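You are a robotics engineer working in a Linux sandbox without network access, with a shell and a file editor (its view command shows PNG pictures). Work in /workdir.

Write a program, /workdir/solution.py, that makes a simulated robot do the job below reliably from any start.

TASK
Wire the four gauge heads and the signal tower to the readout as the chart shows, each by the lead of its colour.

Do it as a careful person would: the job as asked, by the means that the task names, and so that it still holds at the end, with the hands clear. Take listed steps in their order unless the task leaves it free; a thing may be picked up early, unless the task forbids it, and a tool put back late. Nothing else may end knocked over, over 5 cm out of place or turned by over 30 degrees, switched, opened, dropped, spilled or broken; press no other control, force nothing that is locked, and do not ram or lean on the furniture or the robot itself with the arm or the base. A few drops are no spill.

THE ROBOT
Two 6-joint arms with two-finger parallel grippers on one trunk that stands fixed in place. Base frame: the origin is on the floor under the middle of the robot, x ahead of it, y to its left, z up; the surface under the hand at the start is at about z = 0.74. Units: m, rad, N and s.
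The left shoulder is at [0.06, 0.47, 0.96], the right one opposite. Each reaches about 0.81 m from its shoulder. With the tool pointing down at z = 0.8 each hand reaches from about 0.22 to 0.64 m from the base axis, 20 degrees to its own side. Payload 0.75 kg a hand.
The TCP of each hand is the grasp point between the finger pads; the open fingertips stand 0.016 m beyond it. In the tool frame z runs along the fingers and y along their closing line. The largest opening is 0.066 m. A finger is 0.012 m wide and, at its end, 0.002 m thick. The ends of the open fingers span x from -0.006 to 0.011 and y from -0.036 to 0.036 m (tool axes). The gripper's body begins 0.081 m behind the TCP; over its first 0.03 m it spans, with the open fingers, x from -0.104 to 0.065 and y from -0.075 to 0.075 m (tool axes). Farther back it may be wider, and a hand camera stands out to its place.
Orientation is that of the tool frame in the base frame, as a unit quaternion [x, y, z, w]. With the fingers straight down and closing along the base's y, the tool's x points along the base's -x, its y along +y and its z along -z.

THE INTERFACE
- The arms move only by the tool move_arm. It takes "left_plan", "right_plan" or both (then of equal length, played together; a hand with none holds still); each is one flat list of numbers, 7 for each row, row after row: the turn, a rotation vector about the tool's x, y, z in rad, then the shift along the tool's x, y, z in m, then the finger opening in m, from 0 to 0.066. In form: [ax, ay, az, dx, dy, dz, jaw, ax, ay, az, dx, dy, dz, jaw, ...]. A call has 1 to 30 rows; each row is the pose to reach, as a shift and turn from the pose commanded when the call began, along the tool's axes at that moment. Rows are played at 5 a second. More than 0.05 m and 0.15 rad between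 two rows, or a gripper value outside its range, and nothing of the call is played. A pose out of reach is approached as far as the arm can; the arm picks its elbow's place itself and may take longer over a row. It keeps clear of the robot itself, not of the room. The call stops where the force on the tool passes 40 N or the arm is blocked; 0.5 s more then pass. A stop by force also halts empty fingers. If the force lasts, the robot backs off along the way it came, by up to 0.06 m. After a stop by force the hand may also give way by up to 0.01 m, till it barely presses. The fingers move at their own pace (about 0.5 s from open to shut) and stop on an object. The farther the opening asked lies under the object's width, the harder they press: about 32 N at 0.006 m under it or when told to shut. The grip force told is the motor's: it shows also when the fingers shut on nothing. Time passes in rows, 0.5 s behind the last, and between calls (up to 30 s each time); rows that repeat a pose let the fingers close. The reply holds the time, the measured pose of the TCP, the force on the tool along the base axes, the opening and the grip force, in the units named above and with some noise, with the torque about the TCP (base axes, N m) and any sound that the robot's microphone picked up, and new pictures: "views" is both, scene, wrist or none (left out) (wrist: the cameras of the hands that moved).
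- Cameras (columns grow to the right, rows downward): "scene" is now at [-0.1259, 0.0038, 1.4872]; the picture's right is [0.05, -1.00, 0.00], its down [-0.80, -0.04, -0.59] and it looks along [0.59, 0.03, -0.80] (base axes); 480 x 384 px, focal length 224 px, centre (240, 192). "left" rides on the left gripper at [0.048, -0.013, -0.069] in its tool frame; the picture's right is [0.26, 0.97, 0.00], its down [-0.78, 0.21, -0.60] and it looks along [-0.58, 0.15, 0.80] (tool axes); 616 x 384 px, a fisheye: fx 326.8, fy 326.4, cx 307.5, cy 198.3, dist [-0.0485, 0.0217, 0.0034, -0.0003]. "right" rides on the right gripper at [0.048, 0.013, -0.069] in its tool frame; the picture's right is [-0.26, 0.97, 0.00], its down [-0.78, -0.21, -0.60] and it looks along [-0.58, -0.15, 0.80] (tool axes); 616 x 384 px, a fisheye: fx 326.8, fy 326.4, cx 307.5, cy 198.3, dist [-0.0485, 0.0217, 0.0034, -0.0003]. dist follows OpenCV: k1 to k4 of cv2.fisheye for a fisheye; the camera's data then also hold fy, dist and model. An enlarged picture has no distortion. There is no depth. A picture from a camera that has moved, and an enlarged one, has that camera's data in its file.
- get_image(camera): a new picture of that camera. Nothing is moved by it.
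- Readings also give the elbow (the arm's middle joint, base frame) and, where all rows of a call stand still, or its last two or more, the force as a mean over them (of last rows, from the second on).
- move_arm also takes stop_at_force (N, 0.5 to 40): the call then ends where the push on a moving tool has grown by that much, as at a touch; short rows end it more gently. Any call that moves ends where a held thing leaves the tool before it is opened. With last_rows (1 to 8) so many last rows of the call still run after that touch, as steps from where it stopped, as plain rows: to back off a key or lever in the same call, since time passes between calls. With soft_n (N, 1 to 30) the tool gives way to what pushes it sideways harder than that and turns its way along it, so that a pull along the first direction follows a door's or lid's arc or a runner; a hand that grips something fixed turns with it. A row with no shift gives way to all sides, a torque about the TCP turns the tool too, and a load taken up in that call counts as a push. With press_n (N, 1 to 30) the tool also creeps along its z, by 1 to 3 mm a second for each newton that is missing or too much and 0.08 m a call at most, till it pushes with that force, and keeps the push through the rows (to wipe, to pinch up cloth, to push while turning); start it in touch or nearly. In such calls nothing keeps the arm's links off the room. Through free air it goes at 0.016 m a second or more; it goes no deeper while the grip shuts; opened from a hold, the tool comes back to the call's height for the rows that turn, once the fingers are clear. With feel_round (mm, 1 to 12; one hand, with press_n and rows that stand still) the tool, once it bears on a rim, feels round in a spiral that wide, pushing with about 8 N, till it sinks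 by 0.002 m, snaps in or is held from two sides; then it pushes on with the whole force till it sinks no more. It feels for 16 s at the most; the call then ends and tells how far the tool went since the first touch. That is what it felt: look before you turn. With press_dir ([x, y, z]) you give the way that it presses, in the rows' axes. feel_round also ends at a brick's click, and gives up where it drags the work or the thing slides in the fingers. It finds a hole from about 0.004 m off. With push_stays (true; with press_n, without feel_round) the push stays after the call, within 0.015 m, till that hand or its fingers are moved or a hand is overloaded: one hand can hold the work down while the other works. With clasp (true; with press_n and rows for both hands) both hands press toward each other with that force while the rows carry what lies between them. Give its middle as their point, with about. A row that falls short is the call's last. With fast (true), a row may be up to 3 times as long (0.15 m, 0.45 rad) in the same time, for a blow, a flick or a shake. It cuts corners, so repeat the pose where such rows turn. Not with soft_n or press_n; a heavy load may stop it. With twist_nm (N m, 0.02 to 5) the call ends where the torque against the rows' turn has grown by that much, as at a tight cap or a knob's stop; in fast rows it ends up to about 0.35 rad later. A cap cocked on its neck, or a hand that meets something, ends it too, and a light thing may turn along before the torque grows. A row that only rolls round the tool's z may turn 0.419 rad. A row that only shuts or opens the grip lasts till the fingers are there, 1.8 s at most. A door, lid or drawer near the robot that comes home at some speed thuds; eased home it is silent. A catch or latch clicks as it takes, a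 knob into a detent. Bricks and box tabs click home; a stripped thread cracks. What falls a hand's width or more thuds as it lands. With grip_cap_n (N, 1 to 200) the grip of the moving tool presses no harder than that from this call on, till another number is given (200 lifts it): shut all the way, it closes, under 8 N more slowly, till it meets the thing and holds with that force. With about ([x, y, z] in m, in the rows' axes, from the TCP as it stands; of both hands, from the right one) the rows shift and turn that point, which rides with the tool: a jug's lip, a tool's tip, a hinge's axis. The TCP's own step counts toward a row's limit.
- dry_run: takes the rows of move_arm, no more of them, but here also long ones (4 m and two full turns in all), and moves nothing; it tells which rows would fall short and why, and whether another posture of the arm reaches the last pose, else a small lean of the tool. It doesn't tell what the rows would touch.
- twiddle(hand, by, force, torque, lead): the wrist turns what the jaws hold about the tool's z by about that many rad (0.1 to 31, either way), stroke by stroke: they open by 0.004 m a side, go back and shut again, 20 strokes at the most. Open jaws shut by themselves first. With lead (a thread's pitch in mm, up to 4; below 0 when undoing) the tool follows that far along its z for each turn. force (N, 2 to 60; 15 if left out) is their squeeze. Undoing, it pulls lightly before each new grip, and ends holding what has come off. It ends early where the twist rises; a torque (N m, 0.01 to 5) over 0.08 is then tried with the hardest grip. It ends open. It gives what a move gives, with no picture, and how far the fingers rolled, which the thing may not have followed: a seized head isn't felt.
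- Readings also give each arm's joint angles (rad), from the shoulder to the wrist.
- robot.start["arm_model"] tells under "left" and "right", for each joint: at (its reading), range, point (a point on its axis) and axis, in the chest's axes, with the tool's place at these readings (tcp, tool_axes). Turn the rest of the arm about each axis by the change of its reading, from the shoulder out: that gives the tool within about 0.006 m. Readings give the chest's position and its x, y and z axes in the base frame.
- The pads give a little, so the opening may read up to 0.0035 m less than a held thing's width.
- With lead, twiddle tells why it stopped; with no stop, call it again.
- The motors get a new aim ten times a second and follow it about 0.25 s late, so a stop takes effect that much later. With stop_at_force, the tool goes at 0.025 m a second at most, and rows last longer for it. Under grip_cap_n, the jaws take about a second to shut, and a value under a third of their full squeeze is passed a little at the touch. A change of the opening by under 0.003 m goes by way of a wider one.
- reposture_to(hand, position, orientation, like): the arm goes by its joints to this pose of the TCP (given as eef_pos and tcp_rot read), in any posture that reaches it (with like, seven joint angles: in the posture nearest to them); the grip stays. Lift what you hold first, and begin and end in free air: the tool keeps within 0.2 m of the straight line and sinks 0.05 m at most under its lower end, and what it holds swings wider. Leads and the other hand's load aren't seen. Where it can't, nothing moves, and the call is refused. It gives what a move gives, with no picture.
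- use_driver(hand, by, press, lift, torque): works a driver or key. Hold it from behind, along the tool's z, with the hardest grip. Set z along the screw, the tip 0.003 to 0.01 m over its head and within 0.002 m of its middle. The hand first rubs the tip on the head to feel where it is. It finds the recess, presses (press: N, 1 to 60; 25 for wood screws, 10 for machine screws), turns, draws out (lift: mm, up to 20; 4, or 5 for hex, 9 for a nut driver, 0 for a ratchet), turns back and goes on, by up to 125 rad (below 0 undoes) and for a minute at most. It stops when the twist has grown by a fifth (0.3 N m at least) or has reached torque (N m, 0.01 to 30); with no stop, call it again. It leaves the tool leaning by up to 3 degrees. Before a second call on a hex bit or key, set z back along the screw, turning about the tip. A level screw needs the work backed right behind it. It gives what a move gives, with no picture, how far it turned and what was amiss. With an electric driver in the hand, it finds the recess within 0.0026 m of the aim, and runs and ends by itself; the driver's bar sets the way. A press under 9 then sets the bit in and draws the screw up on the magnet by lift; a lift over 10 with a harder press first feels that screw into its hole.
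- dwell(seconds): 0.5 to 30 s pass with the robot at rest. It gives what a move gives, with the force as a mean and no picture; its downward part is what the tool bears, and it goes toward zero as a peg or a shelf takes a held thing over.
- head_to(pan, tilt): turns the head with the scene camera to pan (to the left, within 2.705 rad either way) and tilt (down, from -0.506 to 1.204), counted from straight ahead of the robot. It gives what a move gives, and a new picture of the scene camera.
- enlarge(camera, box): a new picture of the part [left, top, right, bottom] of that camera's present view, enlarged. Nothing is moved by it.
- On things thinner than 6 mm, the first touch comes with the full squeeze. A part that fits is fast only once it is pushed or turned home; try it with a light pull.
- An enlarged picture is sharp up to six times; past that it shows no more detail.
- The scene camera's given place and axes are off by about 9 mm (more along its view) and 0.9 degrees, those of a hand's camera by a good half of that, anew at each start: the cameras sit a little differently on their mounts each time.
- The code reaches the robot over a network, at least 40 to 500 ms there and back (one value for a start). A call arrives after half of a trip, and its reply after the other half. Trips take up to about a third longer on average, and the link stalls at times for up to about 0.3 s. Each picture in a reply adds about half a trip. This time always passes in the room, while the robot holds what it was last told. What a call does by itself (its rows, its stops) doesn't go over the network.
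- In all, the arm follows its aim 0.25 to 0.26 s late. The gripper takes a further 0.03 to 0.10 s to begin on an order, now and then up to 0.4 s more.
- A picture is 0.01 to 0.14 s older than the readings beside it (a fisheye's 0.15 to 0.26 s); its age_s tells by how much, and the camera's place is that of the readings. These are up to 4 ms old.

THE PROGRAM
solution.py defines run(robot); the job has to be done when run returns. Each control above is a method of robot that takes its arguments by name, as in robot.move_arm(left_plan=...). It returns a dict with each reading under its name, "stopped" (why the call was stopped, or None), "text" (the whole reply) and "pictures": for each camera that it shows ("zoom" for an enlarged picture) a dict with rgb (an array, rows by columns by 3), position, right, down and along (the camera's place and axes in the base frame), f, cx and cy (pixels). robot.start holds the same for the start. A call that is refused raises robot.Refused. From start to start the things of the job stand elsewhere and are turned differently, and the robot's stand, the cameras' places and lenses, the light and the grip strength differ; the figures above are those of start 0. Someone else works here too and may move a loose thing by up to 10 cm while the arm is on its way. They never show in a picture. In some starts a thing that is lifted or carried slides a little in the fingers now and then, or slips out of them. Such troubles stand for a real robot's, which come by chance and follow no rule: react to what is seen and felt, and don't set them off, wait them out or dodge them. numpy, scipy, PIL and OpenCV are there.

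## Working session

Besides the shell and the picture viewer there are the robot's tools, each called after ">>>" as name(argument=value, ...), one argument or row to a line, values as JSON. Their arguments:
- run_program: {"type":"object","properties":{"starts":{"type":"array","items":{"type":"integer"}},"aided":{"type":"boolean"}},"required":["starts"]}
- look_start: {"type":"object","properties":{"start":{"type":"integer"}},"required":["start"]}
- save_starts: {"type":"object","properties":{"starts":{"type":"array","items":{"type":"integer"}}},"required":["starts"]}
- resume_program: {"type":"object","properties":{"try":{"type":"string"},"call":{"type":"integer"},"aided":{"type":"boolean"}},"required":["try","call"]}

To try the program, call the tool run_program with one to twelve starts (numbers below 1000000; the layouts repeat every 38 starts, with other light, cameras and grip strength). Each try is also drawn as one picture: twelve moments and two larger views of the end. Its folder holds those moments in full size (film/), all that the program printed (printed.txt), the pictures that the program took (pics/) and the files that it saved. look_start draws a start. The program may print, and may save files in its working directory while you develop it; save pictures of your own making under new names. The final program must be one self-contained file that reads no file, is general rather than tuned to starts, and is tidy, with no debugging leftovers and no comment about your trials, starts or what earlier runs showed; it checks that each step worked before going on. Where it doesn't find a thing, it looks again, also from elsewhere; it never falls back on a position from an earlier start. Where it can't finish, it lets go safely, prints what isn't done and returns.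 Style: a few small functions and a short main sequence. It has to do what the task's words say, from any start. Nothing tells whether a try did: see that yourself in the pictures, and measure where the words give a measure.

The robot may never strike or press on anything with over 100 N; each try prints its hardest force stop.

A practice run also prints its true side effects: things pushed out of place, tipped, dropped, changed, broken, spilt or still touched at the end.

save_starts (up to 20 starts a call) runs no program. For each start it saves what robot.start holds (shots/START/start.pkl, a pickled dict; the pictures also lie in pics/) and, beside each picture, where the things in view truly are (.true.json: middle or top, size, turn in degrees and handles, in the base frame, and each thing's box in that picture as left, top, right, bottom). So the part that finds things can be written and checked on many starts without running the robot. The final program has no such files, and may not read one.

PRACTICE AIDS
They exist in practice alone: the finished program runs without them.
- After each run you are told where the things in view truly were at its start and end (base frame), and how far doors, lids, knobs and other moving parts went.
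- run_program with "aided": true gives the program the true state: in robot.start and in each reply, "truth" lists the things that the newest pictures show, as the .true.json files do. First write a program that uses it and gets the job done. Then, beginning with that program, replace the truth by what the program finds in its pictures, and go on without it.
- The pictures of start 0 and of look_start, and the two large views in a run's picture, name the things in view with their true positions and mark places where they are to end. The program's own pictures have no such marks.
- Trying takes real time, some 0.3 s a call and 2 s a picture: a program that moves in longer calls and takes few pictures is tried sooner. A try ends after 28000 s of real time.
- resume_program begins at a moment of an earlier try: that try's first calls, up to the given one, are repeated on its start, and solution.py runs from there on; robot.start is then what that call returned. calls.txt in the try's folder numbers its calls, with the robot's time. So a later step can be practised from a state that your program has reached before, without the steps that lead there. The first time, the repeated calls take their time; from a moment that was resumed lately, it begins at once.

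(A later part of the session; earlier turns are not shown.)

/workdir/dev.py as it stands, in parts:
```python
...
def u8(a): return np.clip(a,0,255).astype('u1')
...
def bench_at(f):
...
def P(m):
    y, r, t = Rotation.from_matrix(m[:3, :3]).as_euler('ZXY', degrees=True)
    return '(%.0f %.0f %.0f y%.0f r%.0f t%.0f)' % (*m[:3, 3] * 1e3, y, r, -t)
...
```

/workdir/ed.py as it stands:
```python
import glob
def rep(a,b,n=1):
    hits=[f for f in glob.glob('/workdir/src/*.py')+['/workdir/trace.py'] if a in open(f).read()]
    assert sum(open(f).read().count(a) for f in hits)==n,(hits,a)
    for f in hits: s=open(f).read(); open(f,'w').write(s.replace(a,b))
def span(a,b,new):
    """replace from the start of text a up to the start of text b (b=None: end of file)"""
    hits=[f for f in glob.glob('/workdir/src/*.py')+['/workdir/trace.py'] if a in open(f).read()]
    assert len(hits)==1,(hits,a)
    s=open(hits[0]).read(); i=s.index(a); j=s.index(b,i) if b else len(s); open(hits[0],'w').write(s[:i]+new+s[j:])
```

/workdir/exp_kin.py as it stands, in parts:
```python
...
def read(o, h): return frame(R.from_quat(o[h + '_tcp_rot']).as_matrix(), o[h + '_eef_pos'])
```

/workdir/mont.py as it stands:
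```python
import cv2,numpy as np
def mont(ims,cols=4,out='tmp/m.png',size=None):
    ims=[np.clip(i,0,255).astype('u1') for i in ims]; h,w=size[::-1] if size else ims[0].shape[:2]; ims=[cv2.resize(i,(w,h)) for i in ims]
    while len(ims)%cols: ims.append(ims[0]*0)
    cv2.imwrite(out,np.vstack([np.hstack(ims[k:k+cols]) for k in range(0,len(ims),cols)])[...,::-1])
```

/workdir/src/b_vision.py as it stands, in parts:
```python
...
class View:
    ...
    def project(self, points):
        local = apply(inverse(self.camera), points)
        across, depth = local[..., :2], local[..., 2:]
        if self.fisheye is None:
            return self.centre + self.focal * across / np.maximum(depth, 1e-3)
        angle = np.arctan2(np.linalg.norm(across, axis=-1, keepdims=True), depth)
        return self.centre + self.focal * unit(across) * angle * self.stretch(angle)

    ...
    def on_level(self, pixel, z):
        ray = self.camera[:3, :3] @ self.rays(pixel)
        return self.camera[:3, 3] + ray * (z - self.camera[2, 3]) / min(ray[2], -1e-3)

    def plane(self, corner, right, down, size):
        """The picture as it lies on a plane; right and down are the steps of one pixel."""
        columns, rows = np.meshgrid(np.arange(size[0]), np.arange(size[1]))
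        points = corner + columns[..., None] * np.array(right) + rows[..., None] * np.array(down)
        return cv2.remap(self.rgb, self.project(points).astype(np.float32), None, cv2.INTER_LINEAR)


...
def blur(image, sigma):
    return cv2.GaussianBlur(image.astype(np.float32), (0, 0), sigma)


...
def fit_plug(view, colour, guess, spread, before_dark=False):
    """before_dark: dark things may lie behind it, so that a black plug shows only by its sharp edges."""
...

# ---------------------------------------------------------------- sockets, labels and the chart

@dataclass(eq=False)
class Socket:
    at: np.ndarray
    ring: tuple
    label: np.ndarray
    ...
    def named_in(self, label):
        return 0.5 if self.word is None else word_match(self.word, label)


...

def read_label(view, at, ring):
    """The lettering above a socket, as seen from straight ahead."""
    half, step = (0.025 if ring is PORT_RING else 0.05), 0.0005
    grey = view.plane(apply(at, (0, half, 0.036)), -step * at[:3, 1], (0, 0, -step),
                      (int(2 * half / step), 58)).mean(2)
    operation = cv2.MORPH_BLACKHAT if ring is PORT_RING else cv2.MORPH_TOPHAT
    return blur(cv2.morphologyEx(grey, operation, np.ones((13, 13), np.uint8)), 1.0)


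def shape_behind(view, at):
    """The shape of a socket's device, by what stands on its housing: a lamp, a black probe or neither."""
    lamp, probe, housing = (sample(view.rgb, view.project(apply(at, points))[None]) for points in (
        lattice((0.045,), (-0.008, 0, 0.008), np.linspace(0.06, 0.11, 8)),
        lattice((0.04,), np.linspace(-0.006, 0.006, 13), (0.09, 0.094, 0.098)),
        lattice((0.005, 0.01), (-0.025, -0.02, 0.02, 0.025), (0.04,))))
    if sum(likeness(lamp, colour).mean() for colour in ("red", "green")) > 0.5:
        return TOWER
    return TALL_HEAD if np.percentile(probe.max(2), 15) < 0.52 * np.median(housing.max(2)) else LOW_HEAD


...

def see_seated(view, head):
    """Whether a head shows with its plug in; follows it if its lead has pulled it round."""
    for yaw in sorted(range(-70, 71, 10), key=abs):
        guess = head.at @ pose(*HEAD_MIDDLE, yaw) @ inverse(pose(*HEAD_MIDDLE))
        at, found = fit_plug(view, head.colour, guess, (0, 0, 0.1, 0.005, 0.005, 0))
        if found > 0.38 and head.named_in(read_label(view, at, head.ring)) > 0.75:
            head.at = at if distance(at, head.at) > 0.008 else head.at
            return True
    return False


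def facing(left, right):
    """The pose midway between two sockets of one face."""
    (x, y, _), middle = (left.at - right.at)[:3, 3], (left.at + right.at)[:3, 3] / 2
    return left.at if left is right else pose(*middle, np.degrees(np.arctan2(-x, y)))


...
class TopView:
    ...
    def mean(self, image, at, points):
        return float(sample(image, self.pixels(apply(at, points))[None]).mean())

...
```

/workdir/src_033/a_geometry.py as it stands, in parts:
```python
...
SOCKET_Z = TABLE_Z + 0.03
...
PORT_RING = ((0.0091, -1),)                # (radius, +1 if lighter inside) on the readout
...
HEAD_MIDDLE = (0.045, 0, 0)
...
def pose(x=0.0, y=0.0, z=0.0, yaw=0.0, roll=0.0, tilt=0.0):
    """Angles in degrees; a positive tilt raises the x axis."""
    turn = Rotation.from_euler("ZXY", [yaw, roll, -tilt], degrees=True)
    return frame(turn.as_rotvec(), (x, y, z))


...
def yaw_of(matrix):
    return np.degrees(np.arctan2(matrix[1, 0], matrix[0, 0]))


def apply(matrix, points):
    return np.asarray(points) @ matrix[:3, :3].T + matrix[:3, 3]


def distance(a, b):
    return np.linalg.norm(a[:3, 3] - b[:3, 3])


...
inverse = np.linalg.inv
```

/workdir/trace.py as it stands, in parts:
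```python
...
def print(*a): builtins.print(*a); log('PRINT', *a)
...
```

```bash
cd /workdir; cat src/h_room.py src/i_main.py; cat trace.py
```

```text
# ---------------------------------------------------------------- moving a head out of the way

MOST_SHIFT, MOST_TURN = 0.043, np.radians(24)      # how far from its place a head may be left
FAR = 2.4                                          # how many times as far it may go for a while
TIP, SWINGS = 0.14, np.radians([7.5, 15, 22.5, 30, 37.5])
HANDLE_GRIPS = [(tilt / 30, pose(tilt=tilt) @ pose(-0.005, 0, -0.01)) for tilt in (0, 12, 24, 36, 45)]


@dataclass(eq=False)
class Walk:
    """A head goes through poses in steps: each tips it on one foot and swings it by an angle."""
    cost: float
    head: Socket
    steps: list
    poses: list

    @property
    def to(self):
        return self.poses[-1]


def handle_of(head):
    """Where the fingers take a head: by its lamp, or by the arm on its post."""
    return pose(0.045, 0, 0.104) if head.shape == TOWER else pose(0.05, 0, 0.08)


def tipping_force(head):
    return 4.2 if head.shape == TOWER else 6


def outward(foot):
    return unit((foot - HEAD_MIDDLE) * (1, 1, 0))


def swung(foot, angle, tip=0.0):
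    """A head's motion in its own frame when it is tipped on a foot and swung round it."""
    return frame((0, 0, angle), foot) @ frame(tip * np.cross((0, 0, 1), outward(foot))) @ frame(place=-foot)


def straying(head, at):
    """The share of the allowed shift or turn that a head has used up at this pose."""
    change = inverse(head.origin) @ at
    return max(np.linalg.norm(apply(change, HEAD_MIDDLE) - HEAD_MIDDLE) / MOST_SHIFT,
               abs(np.radians(yaw_of(change))) / MOST_TURN)


def body_of(head):
    """Points on a head's housing, on its plug if that is in, and on the hand that holds it."""
    depth, half, top = head.shape[0][1]
    return np.vstack([lattice(np.linspace(0, depth, 7), np.linspace(-half, half, 7), (-0.02, top - 0.003)),
                      apply(handle_of(head) @ HANDLE_GRIPS[0][1], hand_points(0.04)), PLUG_POINTS * head.done])


def others_than(bench, head):
    return [box for box in bench.obstacles() if box[0] is not head.at]


def misplacement(bench, head, at):
    """How bad a pose is for a head: far from its place or its port, close to a loose plug or on a lead."""
    housing = [(at, *head.shape[0])]
    port = next(port for port in bench.ports if port.colour == head.colour)
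    total = np.interp(straying(head, at), (0, 0.7, 1, 1.15, FAR), (0, 0.5, 2.5, 9, 12))
    total += sum(1.5 * ramp(clearance(apply(plug.at, PLUG_POINTS), housing), 0.03, 0.01) for plug in bench.plugs)
    for colour in filter(bench.empty, bench.courses):
        total += np.interp(clearance(bench.courses[colour], housing), (-0.008, -0.001, 0.005, 0.012), (25, 3, 0.7, 0))
    return total + 15 * ramp(distance(at @ pose(-0.05), port.at @ pose(-0.05)) / CABLE, 0.74, 0.9) ** 2


def cramp(bench, head, moved):
    """What it costs to plug in at a head, with some of the heads moved."""
    if head.done:
        return 0
    hold = cheapest(socket_holds(bench.arms, moved.get(head, head.at), bench.obstacles(moved)))
    return 2 * hold.cost if hold else 30


def walks(bench, head, leeway):
    """The poses that a head can get to without meeting anything, each by the fewest steps."""
    body, (depth, half, _) = body_of(head), head.shape[0][1]
    boxes = others_than(bench, head) + [(s.at, *LEAD_SHAPE) for s in bench.sockets if s.done and s is not head]
    boxes = [box for box in boxes if clearance(apply(head.at, body), [box]) < 0.15]
    feet = lattice((0.005, depth - 0.005), (0.005 - half, half - 0.005), (TABLE_Z - SOCKET_Z,))
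    steps = [(foot, way * angle) for foot in feet for way in (-1, 1) for angle in SWINGS]
    tipped, upright = (np.array([swung(*step, tip) for step in steps]) for tip in (TIP, 0))
    limit, found, seen = max(leeway, straying(head, head.at)) + 0.6, [Walk(0, head, [], [head.at])], set()
    for walk in found:
        moves = walk.to @ tipped
        rooms = clearance(body @ moves[:, :3, :3].swapaxes(1, 2) + moves[:, None, :3, 3], [PLATFORM, *boxes])
        for k in np.flatnonzero(np.minimum.accumulate(rooms.reshape(-1, len(SWINGS)), 1) > 0.003):
            to = walk.to @ upright[k]
            cell = (*np.round(apply(to, HEAD_MIDDLE) / (0.008 * limit - 0.004)), round(yaw_of(to)))
            if cell not in seen and straying(head, to) < limit:
                seen.add(cell)
                poses = [*walk.poses, walk.to @ swung(steps[k][0], 0, TIP), moves[k], to]
                found.append(Walk(walk.cost + 0.15, head, [*walk.steps, steps[k]], poses))
    before = misplacement(bench, head, head.at)
    for walk in found[1:]:
        if straying(head, walk.to) < leeway:
            walk.cost += 1.5 + misplacement(bench, head, walk.to) - before
            yield walk


def handle_holds(bench, walk):
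    """How an arm can hold and tip a head all along its walk; the round lamp may be taken from the side."""
    head, handle = walk.head, handle_of(walk.head)
    way = [inverse(head.at @ handle) @ at @ handle for at in walk.poses[::-1]]
    grips = [(cost + abs(yaw) / 100, pose(yaw=yaw) @ grip) for cost, grip in HANDLE_GRIPS
             for yaw in ((0, -30, 30) if head.shape == TOWER else (0,))]
    pushes = [((at @ handle)[:3, 3], tipping_force(head) * at[:3, :3] @ outward(foot))
              for at, (foot, _) in zip(walk.poses[::3], walk.steps)]
    for hold in holds(bench.arms, grips, head.at @ handle, [*way, pose(z=0.055)], (0,), others_than(bench, head), 0.05):
        hold.cost += sum(6 * ramp(hold.arm.torque(*push), 3.2, 4.2) for push in pushes)
        yield hold


def choose_walk(bench, troubled):
    """The first walk of the plan that helps a head most, or None.

    A plan moves one or two heads a little, or one so far that it has to be put back later.
    """
    near = sorted((head for head in bench.heads if distance(head.at, troubled.at) < 0.19),
                  key=lambda head: head is not troubled)
    walkers = [head for head in near if head.shape != LOW_HEAD and head.patience > 0]
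    short = [walk for head in walkers for walk in walks(bench, head, 1)]
    long = [walk for head in walkers if head.patience > 3 for walk in walks(bench, head, FAR)]
    pairs = [(a, b) for a, b in itertools.combinations(short, 2) if a.head is not b.head]
    plans = [(walk,) for walk in short + long] + random.Random(0).sample(pairs, min(len(pairs), 8000))
    best, least = None, sum(cramp(bench, head, {}) for head in near)
    for plan in sorted(plans, key=lambda plan: sum(walk.cost for walk in plan)):
        total = sum(walk.cost for walk in plan)
        for head in near:
            total += cramp(bench, head, {walk.head: walk.to for walk in plan}) if total < least else 0
        for walk in plan:
            total += next((hold.cost for hold in handle_holds(bench, walk)), np.inf) if total < least else 0
        if total < least:
            best, least = plan[-1], total
    return best


def swing(arm, head, foot, angle):
    """Tips the held head on one foot, swings it round that foot and sets it down."""
    at, grip, force = head.at, inverse(head.at) @ arm.hand, tipping_force(head)

    def lead(stages, force):
        hands = [at @ swung(foot, *stage) @ grip for stage in stages]
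        way = (at @ swung(foot, stages[-1][0]))[:3, :3] @ outward(foot)
        arm.follow(hands, push=force * (way + (0, 0, 0.6)))
        return (hands[-1] - arm.hand)[:3, 3] @ way

    stages = [(0, TIP / 3), (0, 2 * TIP / 3), (0, TIP)]
    while lead(stages, force) > 0.004:
        stages, force = stages[-2:], force + 1.2
        if force > 12:
            raise Setback("a head in the way does not tip")
    for angles in np.array_split(np.linspace(0, angle, 7)[1:], 2):
        lead([(part, TIP) for part in angles], force)
    lead([(angle, 2 * TIP / 3), (angle, TIP / 3), (angle, 0)], 0.6 * force)
    lead([(angle, 0)], 0)
    head.at = pose(*(arm.hand @ inverse(grip))[:2, 3], SOCKET_Z, yaw_of(arm.hand @ inverse(grip)))
    if distance(head.at, at @ swung(foot, angle)) > 0.012:
        raise Setback("a head in the way did not follow the hand")


def walk_head(bench, walk, hold):
    arm, hand, head = hold.arm, hold.at @ hold.grip, walk.head
    arm.jaw = WIDE
    bench.travel(arm, pose(z=0.055) @ hand)
    for height in (0.04, 0.025, 0.012, 0):
        arm.go(pose(z=height) @ hand, learn=0.7)
    arm.grip(SHUT)
    head.lost = True
    if arm.opening < 0.0155:
        raise Setback("the fingers missed the head in the way")
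    for foot, angle in walk.steps:
        swing(arm, head, foot, angle)
    head.lost = False


def make_room(bench):
    """Moves one head that blocks a socket or stands on a lead, or puts one back; False if none has to."""
    for head in bench.heads:
        if misplacement(bench, head, head.at) + cramp(bench, head, {}) > 3.5 and (walk := choose_walk(bench, head)):
            hold = cheapest(handle_holds(bench, walk))
            walk.head.patience -= 1
            try:
                walk_head(bench, walk, hold)
            except Setback as setback:
                print(f"Looking again: {setback}.")
            withdraw(bench, hold.arm)
            return True
    return False


# ---------------------------------------------------------------- the job

MOST_STEPS = 50


def move_plug(bench):
    """Makes the next move of the first lead that has one; a lead that keeps failing waits till last."""
    for colour in sorted(lead_order(bench), key=lambda colour: bench.failures(colour) // PATIENCE):
        search_plugs(bench, colour)
        if move := choose_move(bench, colour):
            carry_out(bench, move)
            return True
    return False


def wire(bench):
    """One step at a time, each after a fresh look; a lead that is begun is finished before a head is moved."""
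    for _ in range(MOST_STEPS):
        bench.survey()
        search_heads(bench)
        begun = any(len(bench.empty(colour)) == 1 for colour in COLOURS)
        if not any(step(bench) for step in ((move_plug, make_room) if begun else (make_room, move_plug))):
            return


def report(bench):
    for colour in COLOURS:
        count = sum(socket.done for socket in bench.sockets if socket.colour == colour)
        if count < 2:
            print(f"Not done: the {colour} lead is plugged in at {count} of its 2 ends.")


def run(robot):
    bench = Bench(robot)
    for _ in range(3):
        try:
            if not any(socket.colour for socket in bench.sockets):
                read_station(bench)
            wire(bench)
            break
        except (Setback, robot.Refused) as setback:
            print(f"Beginning anew: {setback}.")
            for arm in bench.arms:
                withdraw(bench, arm)
    report(bench)


# ================================================================ DEV TRACE (not in the final file)
import pickle, time, traceback, builtins
np.set_printoptions(precision=1, suppress=True, linewidth=200)
_out = open('out.txt', 'w'); _S = {'n': 0, 'img': 0, 't': time.time(), 'last': {}}
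def log(*a): builtins.print('[%d]' % _S['n'], *a, file=_out, flush=True)
def print(*a): builtins.print(*a); log('PRINT', *a)
def P(m):
    y, r, t = Rotation.from_matrix(m[:3, :3]).as_euler('ZXY', degrees=True)
    return '(%.1f %.1f %.1f y%.1f r%.1f t%.1f)' % (*m[:3, 3] * 1e3, y, r, -t)
def SH(s): return 'tower' if s.shape == TOWER else 'low' if s.shape == LOW_HEAD else 'tall'
def save(name, rgb):
    _S['img'] += 1; f = 'v%03d_%s.jpg' % (_S['img'], name)
    cv2.imwrite(f, np.clip(rgb, 0, 255).astype('u1')[..., ::-1], [cv2.IMWRITE_JPEG_QUALITY, 92]); return f
def dump(f, view, *rest):
    d = dict(view.__dict__); d['rgb'] = cv2.imencode('.jpg', np.clip(view.rgb, 0, 255).astype('u1'), [cv2.IMWRITE_JPEG_QUALITY, 97, cv2.IMWRITE_JPEG_SAMPLING_FACTOR, cv2.IMWRITE_JPEG_SAMPLING_FACTOR_444])[1]
    pickle.dump((d, *rest), open(f[:-4] + '.pkl', 'wb'))
def overlay(view, at, pts):
    im = np.clip(view.rgb, 0, 255).astype('u1').copy()
    for p in np.clip(view.project(apply(at, pts)), -1e4, 1e4): cv2.circle(im, tuple(int(x * 8) for x in p), 9, (255, 0, 255), -1, cv2.LINE_AA, 3)
    return im
def wrap(owner, name):
    def deco(f):
        old = owner[name] if isinstance(owner, dict) else getattr(owner, name)
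        new = lambda *a, **k: f(old, *a, **k)
        owner.__setitem__(name, new) if isinstance(owner, dict) else setattr(owner, name, new)
    return deco
G = globals(); NOCATCH = False; LEAVE = {}
class Proxy:
    def __init__(s, r): s.r = r; s.start = r.start; s.Refused = r.Refused
    def __getattr__(s, n):
        def call(**k):
            try: o = getattr(s.r, n)(**k)
            except s.r.Refused as e: log('REFUSED', n, e); raise
            _S['n'] += 1; _S['last'].update(o)
            extra = [l for l in o.get('text', '').split('\n') if l and not l.startswith(('left_', 'right_', 'left joints', 'right joints', 'chest', 'head pan', 'time', 'stops so far'))]
            if extra and n not in ('enlarge', 'get_image', 'reposture_to', 'head_to') or 'heard' in o.get('text', ''): log('TEXT', n, extra)
            return o
        return call
@wrap(G, 'fit_plug')
def _(old, view, colour, guess, spread, *a):
    at, f = old(view, colour, guess, spread, *a)
    if a: _S['tries'].append((at, f, guess, spread))
    else: note_fit(view, colour, guess, spread, at, f)
    return at, f
@wrap(G, 'fit_held_plug')
def _(old, view, colour, guess):
    T = _S['tries'] = []; r = old(view, colour, guess)
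    at, f, _, _ = next((t for t in T if t[0] is r), T[0]); note_fit(view, colour, guess, T[0][3], at, f)
    if r is not T[0][0]: log('  refit', *['%.2f' % t[1] for t in T])
    return r
def note_fit(view, colour, guess, spread, at, f):
    if view.rgb.shape[1] < 700 and view.fisheye is None:
        n = save(colour, overlay(view, at, circles((0, PLUG_RADIUS), (-BODY, PLUG_RADIUS), (PIN, .004), (-BODY - BOOT, .0032))[::3])); dump(n, view, colour, guess, spread, at, _S['arm'].hand)
        log('  plug', n, P(at), 'd', P(inverse(guess) @ at), 'f %.2f' % f, 'hand in plug', P(inverse(at) @ _S['arm'].hand))
    return at, f
@wrap(G, 'fit_ring')
def _(old, view, ring, guess, spread):
    at, f = old(view, ring, guess, spread)
    if view.rgb.shape[1] < 700 and view.fisheye is None and spread[5]:
        n = save('ring', overlay(view, at, circles(*[(0, r) for r, _ in ring])[::3])); dump(n, view, len(ring), guess, spread, at, _S['arm'].hand)
        log('  ring%d' % len(ring), n, P(at), 'd', P(inverse(guess) @ at), 'f %.2f' % f)
    return at, f
@wrap(Arm, 'follow')
def _(old, arm, path, learn=0.0, push=(0, 0, 0)):
    _S['arm'] = arm; old(arm, path, learn, push)
    log('    go', arm.side[0], len(path), P(path[-1]), 'err', (arm.hand - path[-1])[:3, 3] * 1e3, 'F', _S['last'][arm.side + '_force'], arm.opening, 'push %.0f' % np.linalg.norm(push[:2]) if any(push) else '')
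@wrap(Bench, 'photograph')
def _(old, b, *a):
    v = old(b, *a); _S['view'] = v; _S['bench'] = b; return v
def state(b): return {'sockets': [(s.at.copy(), len(s.ring), (s.label, s.word), s.shape, s.colour, s.done) for s in b.sockets], 'errors': [a.errors for a in b.arms], 'mounts': [a.mount for a in b.arms], 'cam': b.camera_error}
@wrap(G, 'read_station')
def _(old, b):
    try: old(b)
    finally: dump(save('station', _S['view'].rgb), _S['view'], state(b))
    log('SOCKETS', [(s.colour, SH(s), P(s.at)) for s in sorted(b.sockets, key=lambda s: -s.at[1, 3])])
    log('CAL cam', np.degrees(b.camera_error[:3]), b.camera_error[3:] * 1e3, *[(np.degrees(a.errors[:6]), a.errors[6:9] * 1e3, np.degrees(a.errors[9:]), a.mount[:3, 3] * 1e3) for a in b.arms])
@wrap(G, 'adjust')
def _(old, b, sightings):
    old(b, sightings)
    log('  adjust', ' '.join('%d:%.2f' % (len(m), np.degrees(max(np.linalg.norm(unit(apply(inverse(a.camera_at(q)), s.at[:3, 3])) - r) for r, s in m))) for a, q, m in sightings))
@wrap(Bench, 'survey')
def _(old, b):
    old(b); v = _S['view']; im = np.clip(v.rgb, 0, 255).astype('u1').copy()
    for p in b.plugs: cv2.arrowedLine(im, *[tuple(map(int, x)) for x in v.project(apply(p.at, [(-BODY, 0, 0), (PIN, 0, 0)]))], (255, 0, 255), 1, cv2.LINE_AA)
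    for s in b.sockets: cv2.line(im, *[tuple(map(int, x)) for x in v.project(apply(s.at, [(-.04, 0, 0), (0, 0, 0)]))], (0, 255, 255) if s.done else (255, 128, 0), 1, cv2.LINE_AA)
    n = save('survey', im); dump(n, v, state(b)); log('SURVEY', n, 'done', sum(s.done for s in b.sockets), 'plugs', len(b.plugs), 't %.0f' % (time.time() - _S['t']))
@wrap(G, 'find_sockets')
def _(old, view):
    r = old(view)
    if view.rgb.shape[1] < 700: n = save('search', view.rgb); dump(n, view); log('  search', n, [(len(s.ring), SH(s), P(s.at)) for s in r])
    return r
@wrap(G, 'assign_colours')
def _(old, b, chart):
    log('CHART', list(chart)); old(b, chart)
@wrap(G, 'carry_out')
def _(old, b, m):
    log('MOVE', m.pick.arm.side, m.plug.colour, P(m.pick.at), 'grip', P(m.pick.grip), m.action.__name__, P(m.place.at), 'costs %.1f %.1f %.1f tangle %.2f' % (m.cost, m.pick.cost, m.place.cost, tangle(m.plug))); return old(b, m)
@wrap(G, 'caught_on')
def _(old, *a):
    r = old(*a)
    if r is not None: log('  CAUGHT', '%.0f' % (r * 1e3))
    return None if NOCATCH else r
@wrap(G, 'enter')
def _(old, m, held, nudge):
    r = old(m, held, nudge); log('  ENTER', r, P(inverse(m.socket.at) @ m.place.arm.hand @ held)); return r
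@wrap(G, 'push_home')
def _(old, m, held):
    arm, socket = m.place.arm, m.socket; n = _S['n']
    if m.action is connect:
        _S['homes'] = _S.get('homes', 0) + 1
        if _S['homes'] in LEAVE:
            if LEAVE[_S['homes']]: arm.follow([frame(place=(PIN - short - depth_in(m, held)) * socket.at[:3, 0]) @ arm.hand for short in (0.006, 0.003)], push=2 * socket.at[:3, 0])
            else: old(m, held)
            log('  LEAVE', depth_in(m, held), arm.clicked); arm.release(); raise Setback('test')
    try: return old(m, held)
    finally: log('  HOME', socket.colour, len(socket.ring), arm.side, P(inverse(socket.at) @ arm.hand @ held), arm.clicked, _S['n'] - n, _S['last'][arm.side + '_force'])
@wrap(G, 'walk_head')
def _(old, b, w, hold):
    log('SHOVE', w.head.colour, P(w.head.at), '->', P(w.to), len(w.steps), 'steps', P(hold.grip), 'trouble', *['%s %.1f+%.1f>%.1f' % (h.colour, misplacement(b, h, h.at), cramp(b, h, {}), cramp(b, h, {w.head: w.to})) for h in b.heads], '%.1f' % w.cost); old(b, w, hold)
@wrap(G, 'swing')
def _(old, arm, head, foot, angle):
    want = head.at @ swung(foot, angle)
    try: old(arm, head, foot, angle)
    finally: log('  SWING', foot[:2] * 1e3, '%.0f' % np.degrees(angle), P(head.at), 'off', P(inverse(want) @ head.at))
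@wrap(G, 'search_heads')
def _(old, b):
    old(b)
    if any(h.origin is not None and straying(h, h.at) > 0.25 for h in b.heads): log('HEADS', *['%s %s %.2f;' % (h.colour, P(h.at), straying(h, h.at)) for h in b.heads if straying(h, h.at) > 0.25])
@wrap(G, 'run')
def _(old, robot):
    pickle.dump(robot.start, open('start.pkl', 'wb'))
    try: old(Proxy(robot))
    except Exception as e: print('CRASH', repr(e)); log(traceback.format_exc())
    log('END t %.0f' % (time.time() - _S['t']), _S['last'].get('time_s'))
```

```bash
cd /workdir; cat dev.py | head -70; cat sh.py; ls runs/033_start108 | head -20; grep -n "SURVEY\|MOVE\|PRINT\|HEADS\|SHOVE" runs/033_start108/out.txt | cut -c1-220
```

```text
import glob, pickle, time, sys
exec(''.join(open(f).read() for f in sorted(glob.glob('/workdir/src/*.py'))))
from mont import mont
np.set_printoptions(precision=3,suppress=True,linewidth=170)
def u8(a): return np.clip(a,0,255).astype('u1')
def g3(a): return np.dstack([u8(a*255)]*3)
def load(f):
    d,*rest=pickle.load(open(f,'rb')); v=View.__new__(View); v.__dict__.update(d); v.rgb=cv2.imdecode(d['rgb'],1).astype('f4'); return (v,*rest)
def bench_at(f):
    import os
    v,st=load(f)
    class R:
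        start=pickle.load(open(os.path.dirname(f)+'/start.pkl','rb'))
        def head_to(s,**k): return s.start
    b=Bench(R()); b.photograph=lambda *a: v
    S=sorted([Socket(x[0],(PORT_RING,HEAD_RING)[x[1]-1],x[2],x[3] if isinstance(x[3],list) else TOWER if x[-2]=='black' else shape_behind(v,x[0]),*x[-2:]) for x in st['sockets']],key=lambda s:-s.at[1,3])
    for s in S: s.label,s.word=s.label if isinstance(s.label,tuple) else (None,s.label)
    b.ports=[s for s in S if s.ring is PORT_RING]; b.heads=[s for s in S if s.ring is HEAD_RING]; b.align_ports(b.ports)
    for h in b.heads: h.origin=h.at.copy()
    for a,e,m in zip(b.arms,st['errors'],st['mounts']): a.errors,a.mount=e,m
    return b,v
def P(m):
    y, r, t = Rotation.from_matrix(m[:3, :3]).as_euler('ZXY', degrees=True)
    return '(%.0f %.0f %.0f y%.0f r%.0f t%.0f)' % (*m[:3, 3] * 1e3, y, r, -t)
def M(m): return m and ' '.join([m.pick.arm.side,m.plug.colour,P(m.pick.at),P(m.pick.grip),m.action.__name__,'%.1f'%m.cost,P(m.place.at)])
def station(s,kind='station'):
    fs=sorted(glob.glob('/workdir/runs/*_start%d/v*_%s.pkl'%(s,kind)),key=lambda f:(f.split('/')[-2],-int(f.split('/')[-1][1:4])))
    fs=[f for f in fs if f.split('/')[-2][:3]>='015']
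    return bench_at(fs[-1])
def SH(s): return 'tower' if s.shape == TOWER else 'low' if s.shape == LOW_HEAD else 'tall'
# sh.py RUN_START n n n ... : logged pictures by number (surveys wide, close views square)
import sys,glob,cv2,numpy as np
r,s=sys.argv[1].split('_'); H=330; row=[];rows=[]
for n in sys.argv[2:]:
    if '_' in n: r,s=n.split('_'); continue
    f=glob.glob('runs/%s_start%s/v%03d_*.jpg'%(r,s,int(n)))[0]; im=cv2.imread(f)
    if im.shape[1]>700: h,w=im.shape[:2]; im=im[max(0,h-800):h-40,w//2-760:w//2+760]
    im=cv2.resize(im,(im.shape[1]*H//im.shape[0],H),interpolation=cv2.INTER_AREA); im=(255*(im/255)**.75).astype('u1'); cv2.putText(im,s+':'+n,(3,15),0,.5,(0,255,255))
    if sum(x.shape[1] for x in row)+im.shape[1]>1700: rows.append(row); row=[]
    row.append(im)
rows=[np.hstack(r) for r in rows+[row]]; W=max(r.shape[1] for r in rows)
cv2.imwrite('tmp/m.png',np.vstack([np.pad(r,((0,0),(0,W-r.shape[1]),(0,0))) for r in rows]))
calls.txt
film
film.png
out.txt
pics
printed.txt
solution.py
start.pkl
v001_station.jpg
v001_station.pkl
v002_survey.jpg
v002_survey.pkl
v003_black.jpg
v003_black.pkl
v004_black.jpg
v004_black.pkl
v005_black.jpg
v005_black.pkl
v006_black.jpg
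v006_black.pkl
43:[63] SURVEY v002_survey.jpg done 0 plugs 10 t 186
44:[63] MOVE right black (385.2 -135.6 747.3 y70.3 r0.0 t-0.0) grip (-20.0 0.0 -4.4 y-0.0 r0.0 t23.0) connect (543.2 -30.4 770.0 y0.7 r0.0 t-0.0) costs 0.8 0.0 0.0 tangle 0.00
72:[95] SURVEY v011_survey.jpg done 1 plugs 9 t 274
73:[95] MOVE right black (432.5 -149.2 747.3 y70.2 r-16.0 t-0.0) grip (-21.0 0.0 -4.4 y-0.0 r0.0 t15.0) connect (493.6 -349.1 770.0 y-1.8 r0.0 t-0.0) costs 2.1 0.8 0.4 tangle 0.00
101:[127] SURVEY v020_survey.jpg done 2 plugs 8 t 358
102:[127] MOVE right green (316.1 -203.0 747.3 y59.2 r8.0 t-0.0) grip (-20.0 0.0 -4.4 y-0.0 r0.0 t23.0) connect (467.4 -128.1 770.0 y-15.1 r0.0 t-0.0) costs 0.8 0.1 0.0 tangle 0.00
131:[160] SURVEY v029_survey.jpg done 3 plugs 7 t 450
132:[160] MOVE right green (354.9 -226.7 747.3 y58.0 r8.0 t-0.0) grip (-20.0 0.0 -4.4 y-0.0 r0.0 t23.0) connect (542.6 15.5 770.0 y0.7 r16.0 t-0.0) costs 5.1 0.1 0.2 tangle 0.29
144:[172] PRINT Looking again: the right arm fell short (stopped in row 12 (right hand): the force on the tool passed its limit at 40 N (the readings are from after the stop); the commanded pose is now the measured one).
149:[187] SURVEY v033_survey.jpg done 3 plugs 7 t 553
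150:[187] MOVE right green (331.1 -257.2 742.3 y53.6 r8.0 t-0.0) grip (-20.0 0.0 -4.4 y-0.0 r0.0 t23.0) tug (313.4 -345.4 747.3 y53.6 r0.0 t-0.0) costs 5.3 0.1 0.0 tangle 0.40
160:[207] SURVEY v034_survey.jpg done 3 plugs 7 t 620
161:[207] MOVE right green (351.9 -317.1 747.3 y25.8 r-16.0 t0.0) grip (-20.0 0.0 -4.4 y-0.0 r0.0 t23.0) connect (542.6 15.6 770.0 y0.7 r16.0 t-0.0) costs 3.8 0.4 0.2 tangle 0.01
189:[239] SURVEY v043_survey.jpg done 4 plugs 6 t 704
190:[239] MOVE left red (490.4 158.8 747.3 y62.1 r-8.0 t0.0) grip (-20.0 0.0 -4.4 y-0.0 r0.0 t23.0) connect (542.0 61.5 770.0 y0.7 r0.0 t-0.0) costs 0.9 0.1 0.0 tangle 0.02
219:[272] SURVEY v052_survey.jpg done 5 plugs 5 t 789
220:[272] MOVE left red (451.7 179.5 747.3 y61.8 r0.0 t-0.0) grip (-20.0 0.0 -4.4 y-0.0 r0.0 t23.0) hand_over (430.0 60.0 747.3 y30.0 r0.0 t-0.0) costs 4.6 0.0 0.0 tangle 0.02
235:[297] SURVEY v056_survey.jpg done 5 plugs 5 t 851
236:[297] MOVE right red (433.5 57.2 747.3 y9.1 r0.0 t-0.0) grip (-20.0 0.0 -4.4 y-0.0 r0.0 t23.0) connect (538.5 -259.7 770.0 y3.5 r0.0 t-0.0) costs 1.7 0.0 0.0 tangle 0.03
317:[354] PRINT Looking again: the red plug did not find its socket.
322:[368] SURVEY v090_survey.jpg done 5 plugs 5 t 1184
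323:[368] MOVE right red (445.7 55.6 747.3 y14.8 r0.0 t-0.0) grip (-20.0 0.0 -4.4 y-0.0 r0.0 t23.0) connect (538.7 -258.5 770.0 y2.3 r0.0 t-0.0) costs 4.1 0.0 0.0 tangle 0.06
361:[406] SURVEY v102_survey.jpg done 6 plugs 4 t 1317
362:[406] MOVE left yellow (406.0 235.6 747.3 y-106.9 r0.0 t-0.0) grip (-20.0 0.0 -4.4 y-0.0 r0.0 t23.0) connect (521.1 256.3 770.0 y8.3 r0.0 t-0.0) costs 0.5 0.0 0.0 tangle 0.00
390:[438] SURVEY v111_survey.jpg done 7 plugs 3 t 1386
391:[438] MOVE left yellow (364.3 247.3 747.3 y-97.4 r0.0 t-0.0) grip (-20.0 0.0 -4.4 y-0.0 r0.0 t23.0) connect (540.9 153.5 770.0 y0.7 r0.0 t-0.0) costs 0.9 0.0 0.0 tangle 0.00
419:[470] SURVEY v120_survey.jpg done 8 plugs 2 t 1453
420:[470] MOVE left blue (326.4 86.6 747.3 y65.3 r0.0 t-0.0) grip (-20.0 0.0 -4.4 y-0.0 r0.0 t23.0) connect (541.5 107.5 770.0 y-0.5 r0.0 t-0.0) costs 1.1 0.0 0.0 tangle 0.02
450:[504] SURVEY v129_survey.jpg done 9 plugs 1 t 1531
451:[504] MOVE left blue (284.3 91.9 747.3 y80.0 r0.0 t-0.0) grip (-20.0 0.0 -4.4 y-0.0 r0.0 t23.0) connect (626.0 405.8 770.0 y27.5 r-8.0 t-0.0) costs 2.4 0.0 0.0 tangle 0.04
480:[537] SURVEY v138_survey.jpg done 10 plugs 0 t 1600
```

```bash
cd /workdir; cat > t52.py <<'E'
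from dev import *
b,v=bench_at('runs/033_start108/v029_survey.pkl'); b2,v2=bench_at('runs/033_start108/v033_survey.pkl')
h=[h for h in b2.heads if h.colour=='black'][0]; print(P(h.at))
ims=[]
for vv in (v,v2):
    c=vv.project(h.at[:3,3]).astype(int); ims.append(cv2.resize(u8(vv.rgb[max(0,c[1]-200):c[1]+260,c[0]-330:c[0]+170]),None,fx=1.6,fy=1.6))
cv2.imwrite('tmp/m.png',np.hstack(ims)[...,::-1])
for yaw in sorted(range(-70, 71, 10), key=abs):
    guess = h.at @ pose(*HEAD_MIDDLE, yaw) @ inverse(pose(*HEAD_MIDDLE))
    at, found = fit_plug(v2, h.colour, guess, (0, 0, 0.1, 0.005, 0.005, 0))
    print(yaw,P(at),'%.2f %.2f'%(found,h.named_in(read_label(v2, at, h.ring))))
E
python3 t52.py; grep -i -A3 "tower" runs/033_start108/printed.txt | head; ls runs/033_start108/film | tail -3
```

```text
(495 -350 770 y-2 r0 t-0)
0 (493 -350 770 y-1 r0 t-0) 0.01 0.35
-10 (497 -342 770 y-15 r0 t-0) 0.08 0.31
10 (498 -360 770 y7 r0 t-0) 0.02 0.38
-20 (497 -322 770 y-20 r0 t-0) 0.25 0.34
20 (497 -366 770 y19 r0 t-0) 0.00 0.34
-30 (517 -327 770 y-31 r0 t-0) 0.16 0.33
30 (502 -370 770 y28 r0 t-0) 0.01 0.36
-40 (516 -316 770 y-33 r0 t-0) 0.34 0.37
40 (505 -379 770 y38 r0 t-0) 0.00 0.35
-50 (511 -321 770 y-46 r0 t-0) 0.24 0.37
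50 (510 -385 770 y48 r0 t-0) 0.00 0.30
-60 (526 -323 770 y-55 r0 t-0) 0.27 0.36
60 (517 -390 770 y58 r0 t-0) 0.00 0.30
-70 (531 -309 770 y-75 r0 t-0) 0.27 0.31
70 (524 -393 770 y68 r0 t-0) 0.00 0.28
09_656s.png
10_716s.png
11_763s.png
```

View /workdir/tmp/m.png

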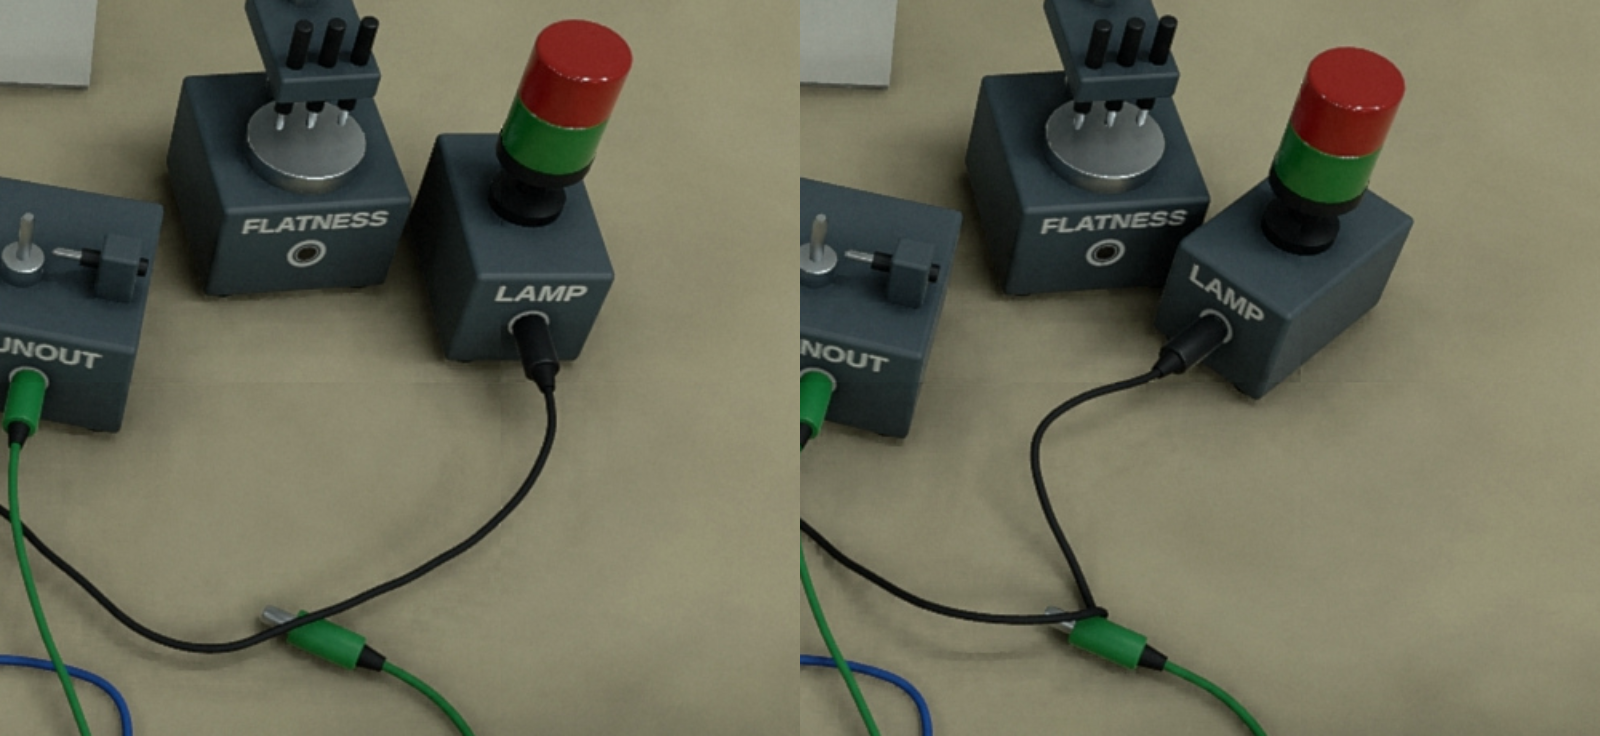

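```bash
cd /workdir; cat > an20.py <<'E'
import glob,re,collections
rows=[]
for f in sorted(glob.glob('runs/0[23]*_start*/out.txt')):
    if f[5:8]<'024' or f[5:8]=='032': continue
    t=open(f).read().split('] MOVE ')[1:]
    for m in t:
        m=m.split('] SURVEY')[0]
        h=m.split('\n')[0]; act=re.search(r'\) (connect|hand_over|tug|reseat) ',h); tg=re.search(r'tangle ([\d.]+)',h)
        if not act or not tg: continue
        p=re.search(r'PRINT (.*)',m)
        rows.append((act[1],float(tg[1]),p[1][15:70] if p else None,'CAUGHT' in m,f[5:-8],h.split()[1]))
for lo,hi in ((0,.03),(.03,.06),(.06,.1),(.1,.15),(.15,.2),(.2,.25),(.25,.3),(.3,.4),(.4,9)):
    r=[x for x in rows if x[0]!='tug' and lo<=x[1]<hi]; t=[x for x in rows if x[0]=='tug' and lo<=x[1]<hi]
    print(lo,hi,'n',len(r),'fail',sum(x[2] is not None for x in r),'caught',sum(x[3] for x in r),'| tugs',len(t),'fail',sum(x[2] is not None for x in t))
for x in rows:
    if x[0]!='tug' and x[1]>=.12 and x[2]: print(x)
E
python3 an20.py
```

```text
0 0.03 n 538 fail 83 caught 0 | tugs 12 fail 0
0.03 0.06 n 119 fail 22 caught 0 | tugs 3 fail 0
0.06 0.1 n 58 fail 16 caught 1 | tugs 3 fail 0
0.1 0.15 n 60 fail 16 caught 0 | tugs 5 fail 1
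0.15 0.2 n 42 fail 8 caught 1 | tugs 2 fail 2
0.2 0.25 n 19 fail 5 caught 1 | tugs 5 fail 0
0.25 0.3 n 13 fail 2 caught 1 | tugs 4 fail 1
0.3 0.4 n 12 fail 4 caught 1 | tugs 5 fail 0
0.4 9 n 32 fail 25 caught 0 | tugs 41 fail 14
('connect', 0.12, 'the right hand did not arrive.', False, '026_start21', 'black')
('hand_over', 0.79, 'the red plug sits badly between the fingers.', False, '026_start26', 'red')
('connect', 0.49, 'the fingers do not hold the blue plug.', False, '026_start26', 'blue')
('connect', 0.2, 'the fingers do not hold the green plug.', False, '027_start22', 'green')
('connect', 0.13, 'the fingers do not hold the green plug.', False, '027_start22', 'green')
('hand_over', 0.32, 'the right arm fell short (stopped in row 12 (right hand', False, '027_start26', 'blue')
('connect', 0.13, 'the black plug did not find its socket.', False, '027_start26', 'black')
('connect', 0.16, 'the green plug is held too near its pin.', False, '027_start27', 'green')
('connect', 0.22, 'the green plug is held too near its pin.', False, '027_start27', 'green')
('connect', 0.44, 'something holds the black plug back.', False, '028_start26', 'black')
('connect', 0.12, 'the black plug is not where it was.', False, '028_start26', 'black')
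('connect', 0.13, 'the black plug is not where it was.', False, '028_start26', 'black')
('hand_over', 0.15, 'the black plug is not where it was.', False, '028_start26', 'black')
('connect', 0.14, 'the black plug is not where it was.', False, '028_start26', 'black')
('connect', 0.23, 'the left hand did not arrive.', False, '029_start28', 'blue')
('connect', 0.22, 'the left arm fell short (stopped in row 7 (left hand): ', False, '029_start29', 'yellow')
('connect', 0.19, 'the right arm fell short (stopped in row 13 (right hand', False, '029_start32', 'green')
('connect', 0.19, "out of the left arm's reach.", False, '029_start35', 'blue')
('connect', 0.31, 'the fingers do not hold the blue plug.', False, '029_start36', 'blue')
('connect', 0.15, 'the left arm fell short (stopped in row 14 (left hand):', False, '029_start37', 'yellow')
('connect', 0.2, 'the right hand did not arrive.', False, '029_start46', 'green')
('connect', 0.14, 'something holds the green plug back.', False, '029_start64', 'green')
('connect', 0.17, 'the green plug cannot be pushed in as it is held.', True, '030_start32', 'green')
('hand_over', 0.6, 'the black plug does not lie as it seemed to.', False, '030_start32', 'black')
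('hand_over', 0.55, 'the black plug does not lie as it seemed to.', False, '030_start32', 'black')
('connect', 0.17, 'the blue plug did not find its socket.', False, '030_start32', 'blue')
('hand_over', 0.63, 'the black plug does not lie as it seemed to.', False, '030_start32', 'black')
('hand_over', 0.64, 'the black plug does not lie as it seemed to.', False, '030_start32', 'black')
('hand_over', 0.66, 'the black plug does not lie as it seemed to.', False, '030_start32', 'black')
('hand_over', 0.6, 'the black plug does not lie as it seemed to.', False, '030_start32', 'black')
('hand_over', 0.51, 'the black plug does not lie as it seemed to.', False, '030_start32', 'black')
('connect', 0.17, 'the blue plug does not lie as it seemed to.', False, '030_start35', 'blue')
('connect', 0.13, 'the black plug does not lie as it seemed to.', False, '031_start102', 'black')
('hand_over', 0.14, 'the black plug does not lie as it seemed to.', False, '031_start102', 'black')
('connect', 0.14, 'the black plug does not lie as it seemed to.', False, '031_start102', 'black')
('connect', 0.46, 'the red plug does not lie as it seemed to.', False, '031_start41', 'red')
('connect', 0.61, 'the red plug does not lie as it seemed to.', False, '031_start41', 'red')
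('hand_over', 0.61, 'the red plug does not lie as it seemed to.', False, '031_start41', 'red')
('connect', 0.51, 'the right arm fell short (stopped in row 14 (right hand', False, '031_start41', 'red')
('connect', 0.61, 'the right arm fell short (stopped in row 6 (right hand)', False, '031_start41', 'red')
('connect', 0.4, 'the right hand did not arrive.', False, '031_start41', 'red')
('connect', 0.74, 'the yellow plug does not lie as it seemed to.', False, '031_start41', 'yellow')
('connect', 0.71, 'the yellow plug does not lie as it seemed to.', False, '031_start41', 'yellow')
('hand_over', 0.75, 'the yellow plug does not lie as it seemed to.', False, '031_start41', 'yellow')
('connect', 0.46, 'the yellow plug does not lie as it seemed to.', False, '031_start41', 'yellow')
('hand_over', 0.49, 'the yellow plug does not lie as it seemed to.', False, '031_start41', 'yellow')
('connect', 0.28, 'something holds the yellow plug back.', True, '031_start41', 'yellow')
('connect', 0.33, 'the right arm fell short (stopped in row 1 (right hand)', False, '031_start54', 'green')
('connect', 0.29, 'the right arm fell short (stopped in row 12 (right hand', False, '033_start108', 'green')
('connect', 0.13, 'the socket for the blue plug is not where it was.', False, '033_start110', 'blue')
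('hand_over', 0.55, 'the blue plug does not lie as it seemed to.', False, '033_start110', 'blue')
('hand_over', 0.71, 'the blue plug does not lie as it seemed to.', False, '033_start110', 'blue')
('connect', 0.41, 'the blue plug does not lie as it seemed to.', False, '033_start110', 'blue')
('connect', 0.42, 'the blue plug does not lie as it seemed to.', False, '033_start110', 'blue')
('hand_over', 0.34, 'the blue plug does not lie as it seemed to.', False, '033_start110', 'blue')
```

```bash
cd /workdir; cat > tmp/e.py <<'E'
from ed import *
span('def read_label(view, at, ring):','def shape_behind', '''def read_label(view, at, ring, margin=0.0):
    """The lettering above a socket, as seen from straight ahead."""
    half = (0.025 if ring is PORT_RING else 0.05) + margin
    grey = view.plane(apply(at, (0, half, 0.036 + margin)), -LABEL_STEP * at[:3, 1], (0, 0, -LABEL_STEP),
                      (round(2 * half / LABEL_STEP), round((0.029 + 2 * margin) / LABEL_STEP))).mean(2)
    operation = cv2.MORPH_BLACKHAT if ring is PORT_RING else cv2.MORPH_TOPHAT
    return blur(cv2.morphologyEx(grey, operation, np.ones((13, 13), np.uint8)), 1.0)


''')
span('def see_seated(view, head):','def facing', '''def label_poses(view, head):
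    """Poses round a head's last one at which its label seems to show, the likeliest first."""
    margin, lettering, fits = 0.1, head.label[:36], []
    for yaw in range(-80, 81, 5):
        at = head.at @ pose(yaw=yaw)
        scores = cv2.matchTemplate(read_label(view, at, head.ring, margin), lettering, cv2.TM_CCOEFF_NORMED)
        _, score, _, corner = cv2.minMaxLoc(scores)
        pixel = view.project(apply(at, (0, *(margin - LABEL_STEP * np.array(corner)))))
        fits.append((score, pose(*view.on_level(pixel, SOCKET_Z), yaw_of(at))))
    return [at for _, at in sorted(fits, key=lambda fit: -fit[0])]


def see_seated(view, head):
    """Whether a head shows with its plug in; follows it if a lead has pulled it away."""
    def shows(guess):
        at, found = fit_plug(view, head.colour, guess, (0, 0, 0.1, 0.005, 0.005, 0))
        seen = found > 0.38 and head.named_in(read_label(view, at, head.ring)) > 0.75
        if seen and (distance(at, head.at) > 0.008 or abs(yaw_of(inverse(at) @ head.at)) > 12):
            head.at = at
        return seen

    return shows(head.at) or any(map(shows, label_poses(view, head)[:4]))


''')
rep('''# ---------------------------------------------------------------- sockets, labels and the chart

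''','''# ---------------------------------------------------------------- sockets, labels and the chart

LABEL_STEP = 0.0005                # the size of a pixel on a label


''')
E
PYTHONPATH=. python3 tmp/e.py; cat > t52.py <<'E'
from dev import *
b,v=bench_at('runs/033_start108/v029_survey.pkl'); b2,v2=bench_at('runs/033_start108/v033_survey.pkl')
h=[h for h in b2.heads if h.colour=='black'][0]; print(P(h.at))
t=time.time(); L=label_poses(v2,h); print(time.time()-t,[P(x) for x in L[:5]]); print(see_seated(v2,h),P(h.at))
cv2.imwrite('tmp/m.png',cv2.resize(u8(np.vstack([h.label*3 for h in b.heads])),None,fx=2,fy=2))
E
python3 t52.py
```

```text
(495 -350 770 y-2 r0 t-0)
1.278454303741455 ['(494 -300 770 y-47 r0 t-0)', '(495 -300 770 y-52 r0 t-0)', '(494 -301 770 y-42 r0 t-0)', '(495 -300 770 y-37 r0 t-0)', '(495 -301 770 y-57 r0 t-0)']
True (494 -299 770 y-49 r0 t-0)
```

View /workdir/tmp/m.png

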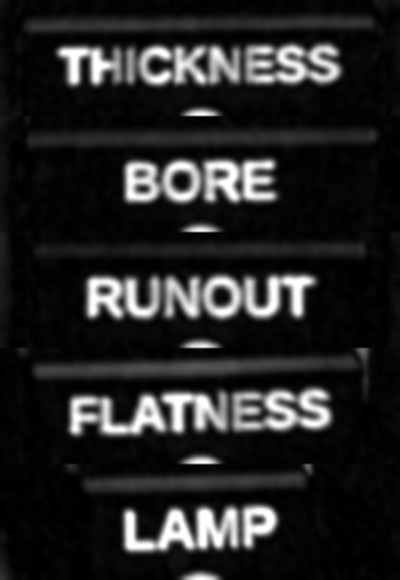

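```bash
cd /workdir; sed -i 's/head.label\[:36\]/head.label[:50]/' src/b_vision.py; cat > t53.py <<'E'
from dev import *
n=0;miss=[]
for d in sorted(glob.glob(sys.argv[1])):
    fs=sorted(glob.glob(d+'/v*_survey.pkl'))
    if not fs: continue
    for f in (fs[len(fs)*2//3],fs[-1]):
        b,v=bench_at(f)
        for h in b.heads:
            if h.done and h.label is not None:
                a=h.at.copy(); s=see_seated(v,h); n+=1
                if not s: miss.append(f[5:-11]+':'+h.colour)
                elif not np.allclose(a,h.at): print('moved',f,h.colour,P(a),P(h.at))
print(n,len(miss),miss)
E
(python3 t53.py 'runs/029_*' > tmp/o1.txt &  python3 t53.py 'runs/03[0-3]_*' > tmp/o2.txt; wait); cat tmp/o1.txt tmp/o2.txt
```

```text
0 0 []
moved runs/033_start108/v102_survey.pkl black (495 -350 770 y-2 r0 t-0) (495 -297 770 y-49 r0 t-0)
moved runs/033_start108/v138_survey.pkl black (495 -350 770 y-2 r0 t-0) (494 -297 770 y-49 r0 t-0)
202 21 ['031_start41/v175:black', '031_start41/v321:black', '031_start57/v065:black', '031_start57/v110:black', '031_start58/v069:black', '031_start58/v123:black', '031_start60/v058:black', '031_start60/v113:black', '031_start72/v074:blue', '031_start72/v113:blue', '031_start72/v113:yellow', '031_start84/v069:black', '031_start84/v114:black', '033_start110/v132:blue', '033_start122/v074:black', '033_start122/v122:black', '033_start79/v062:black', '033_start95/v061:black', '033_start95/v097:black', '033_start98/v061:black', '033_start98/v097:black']
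```

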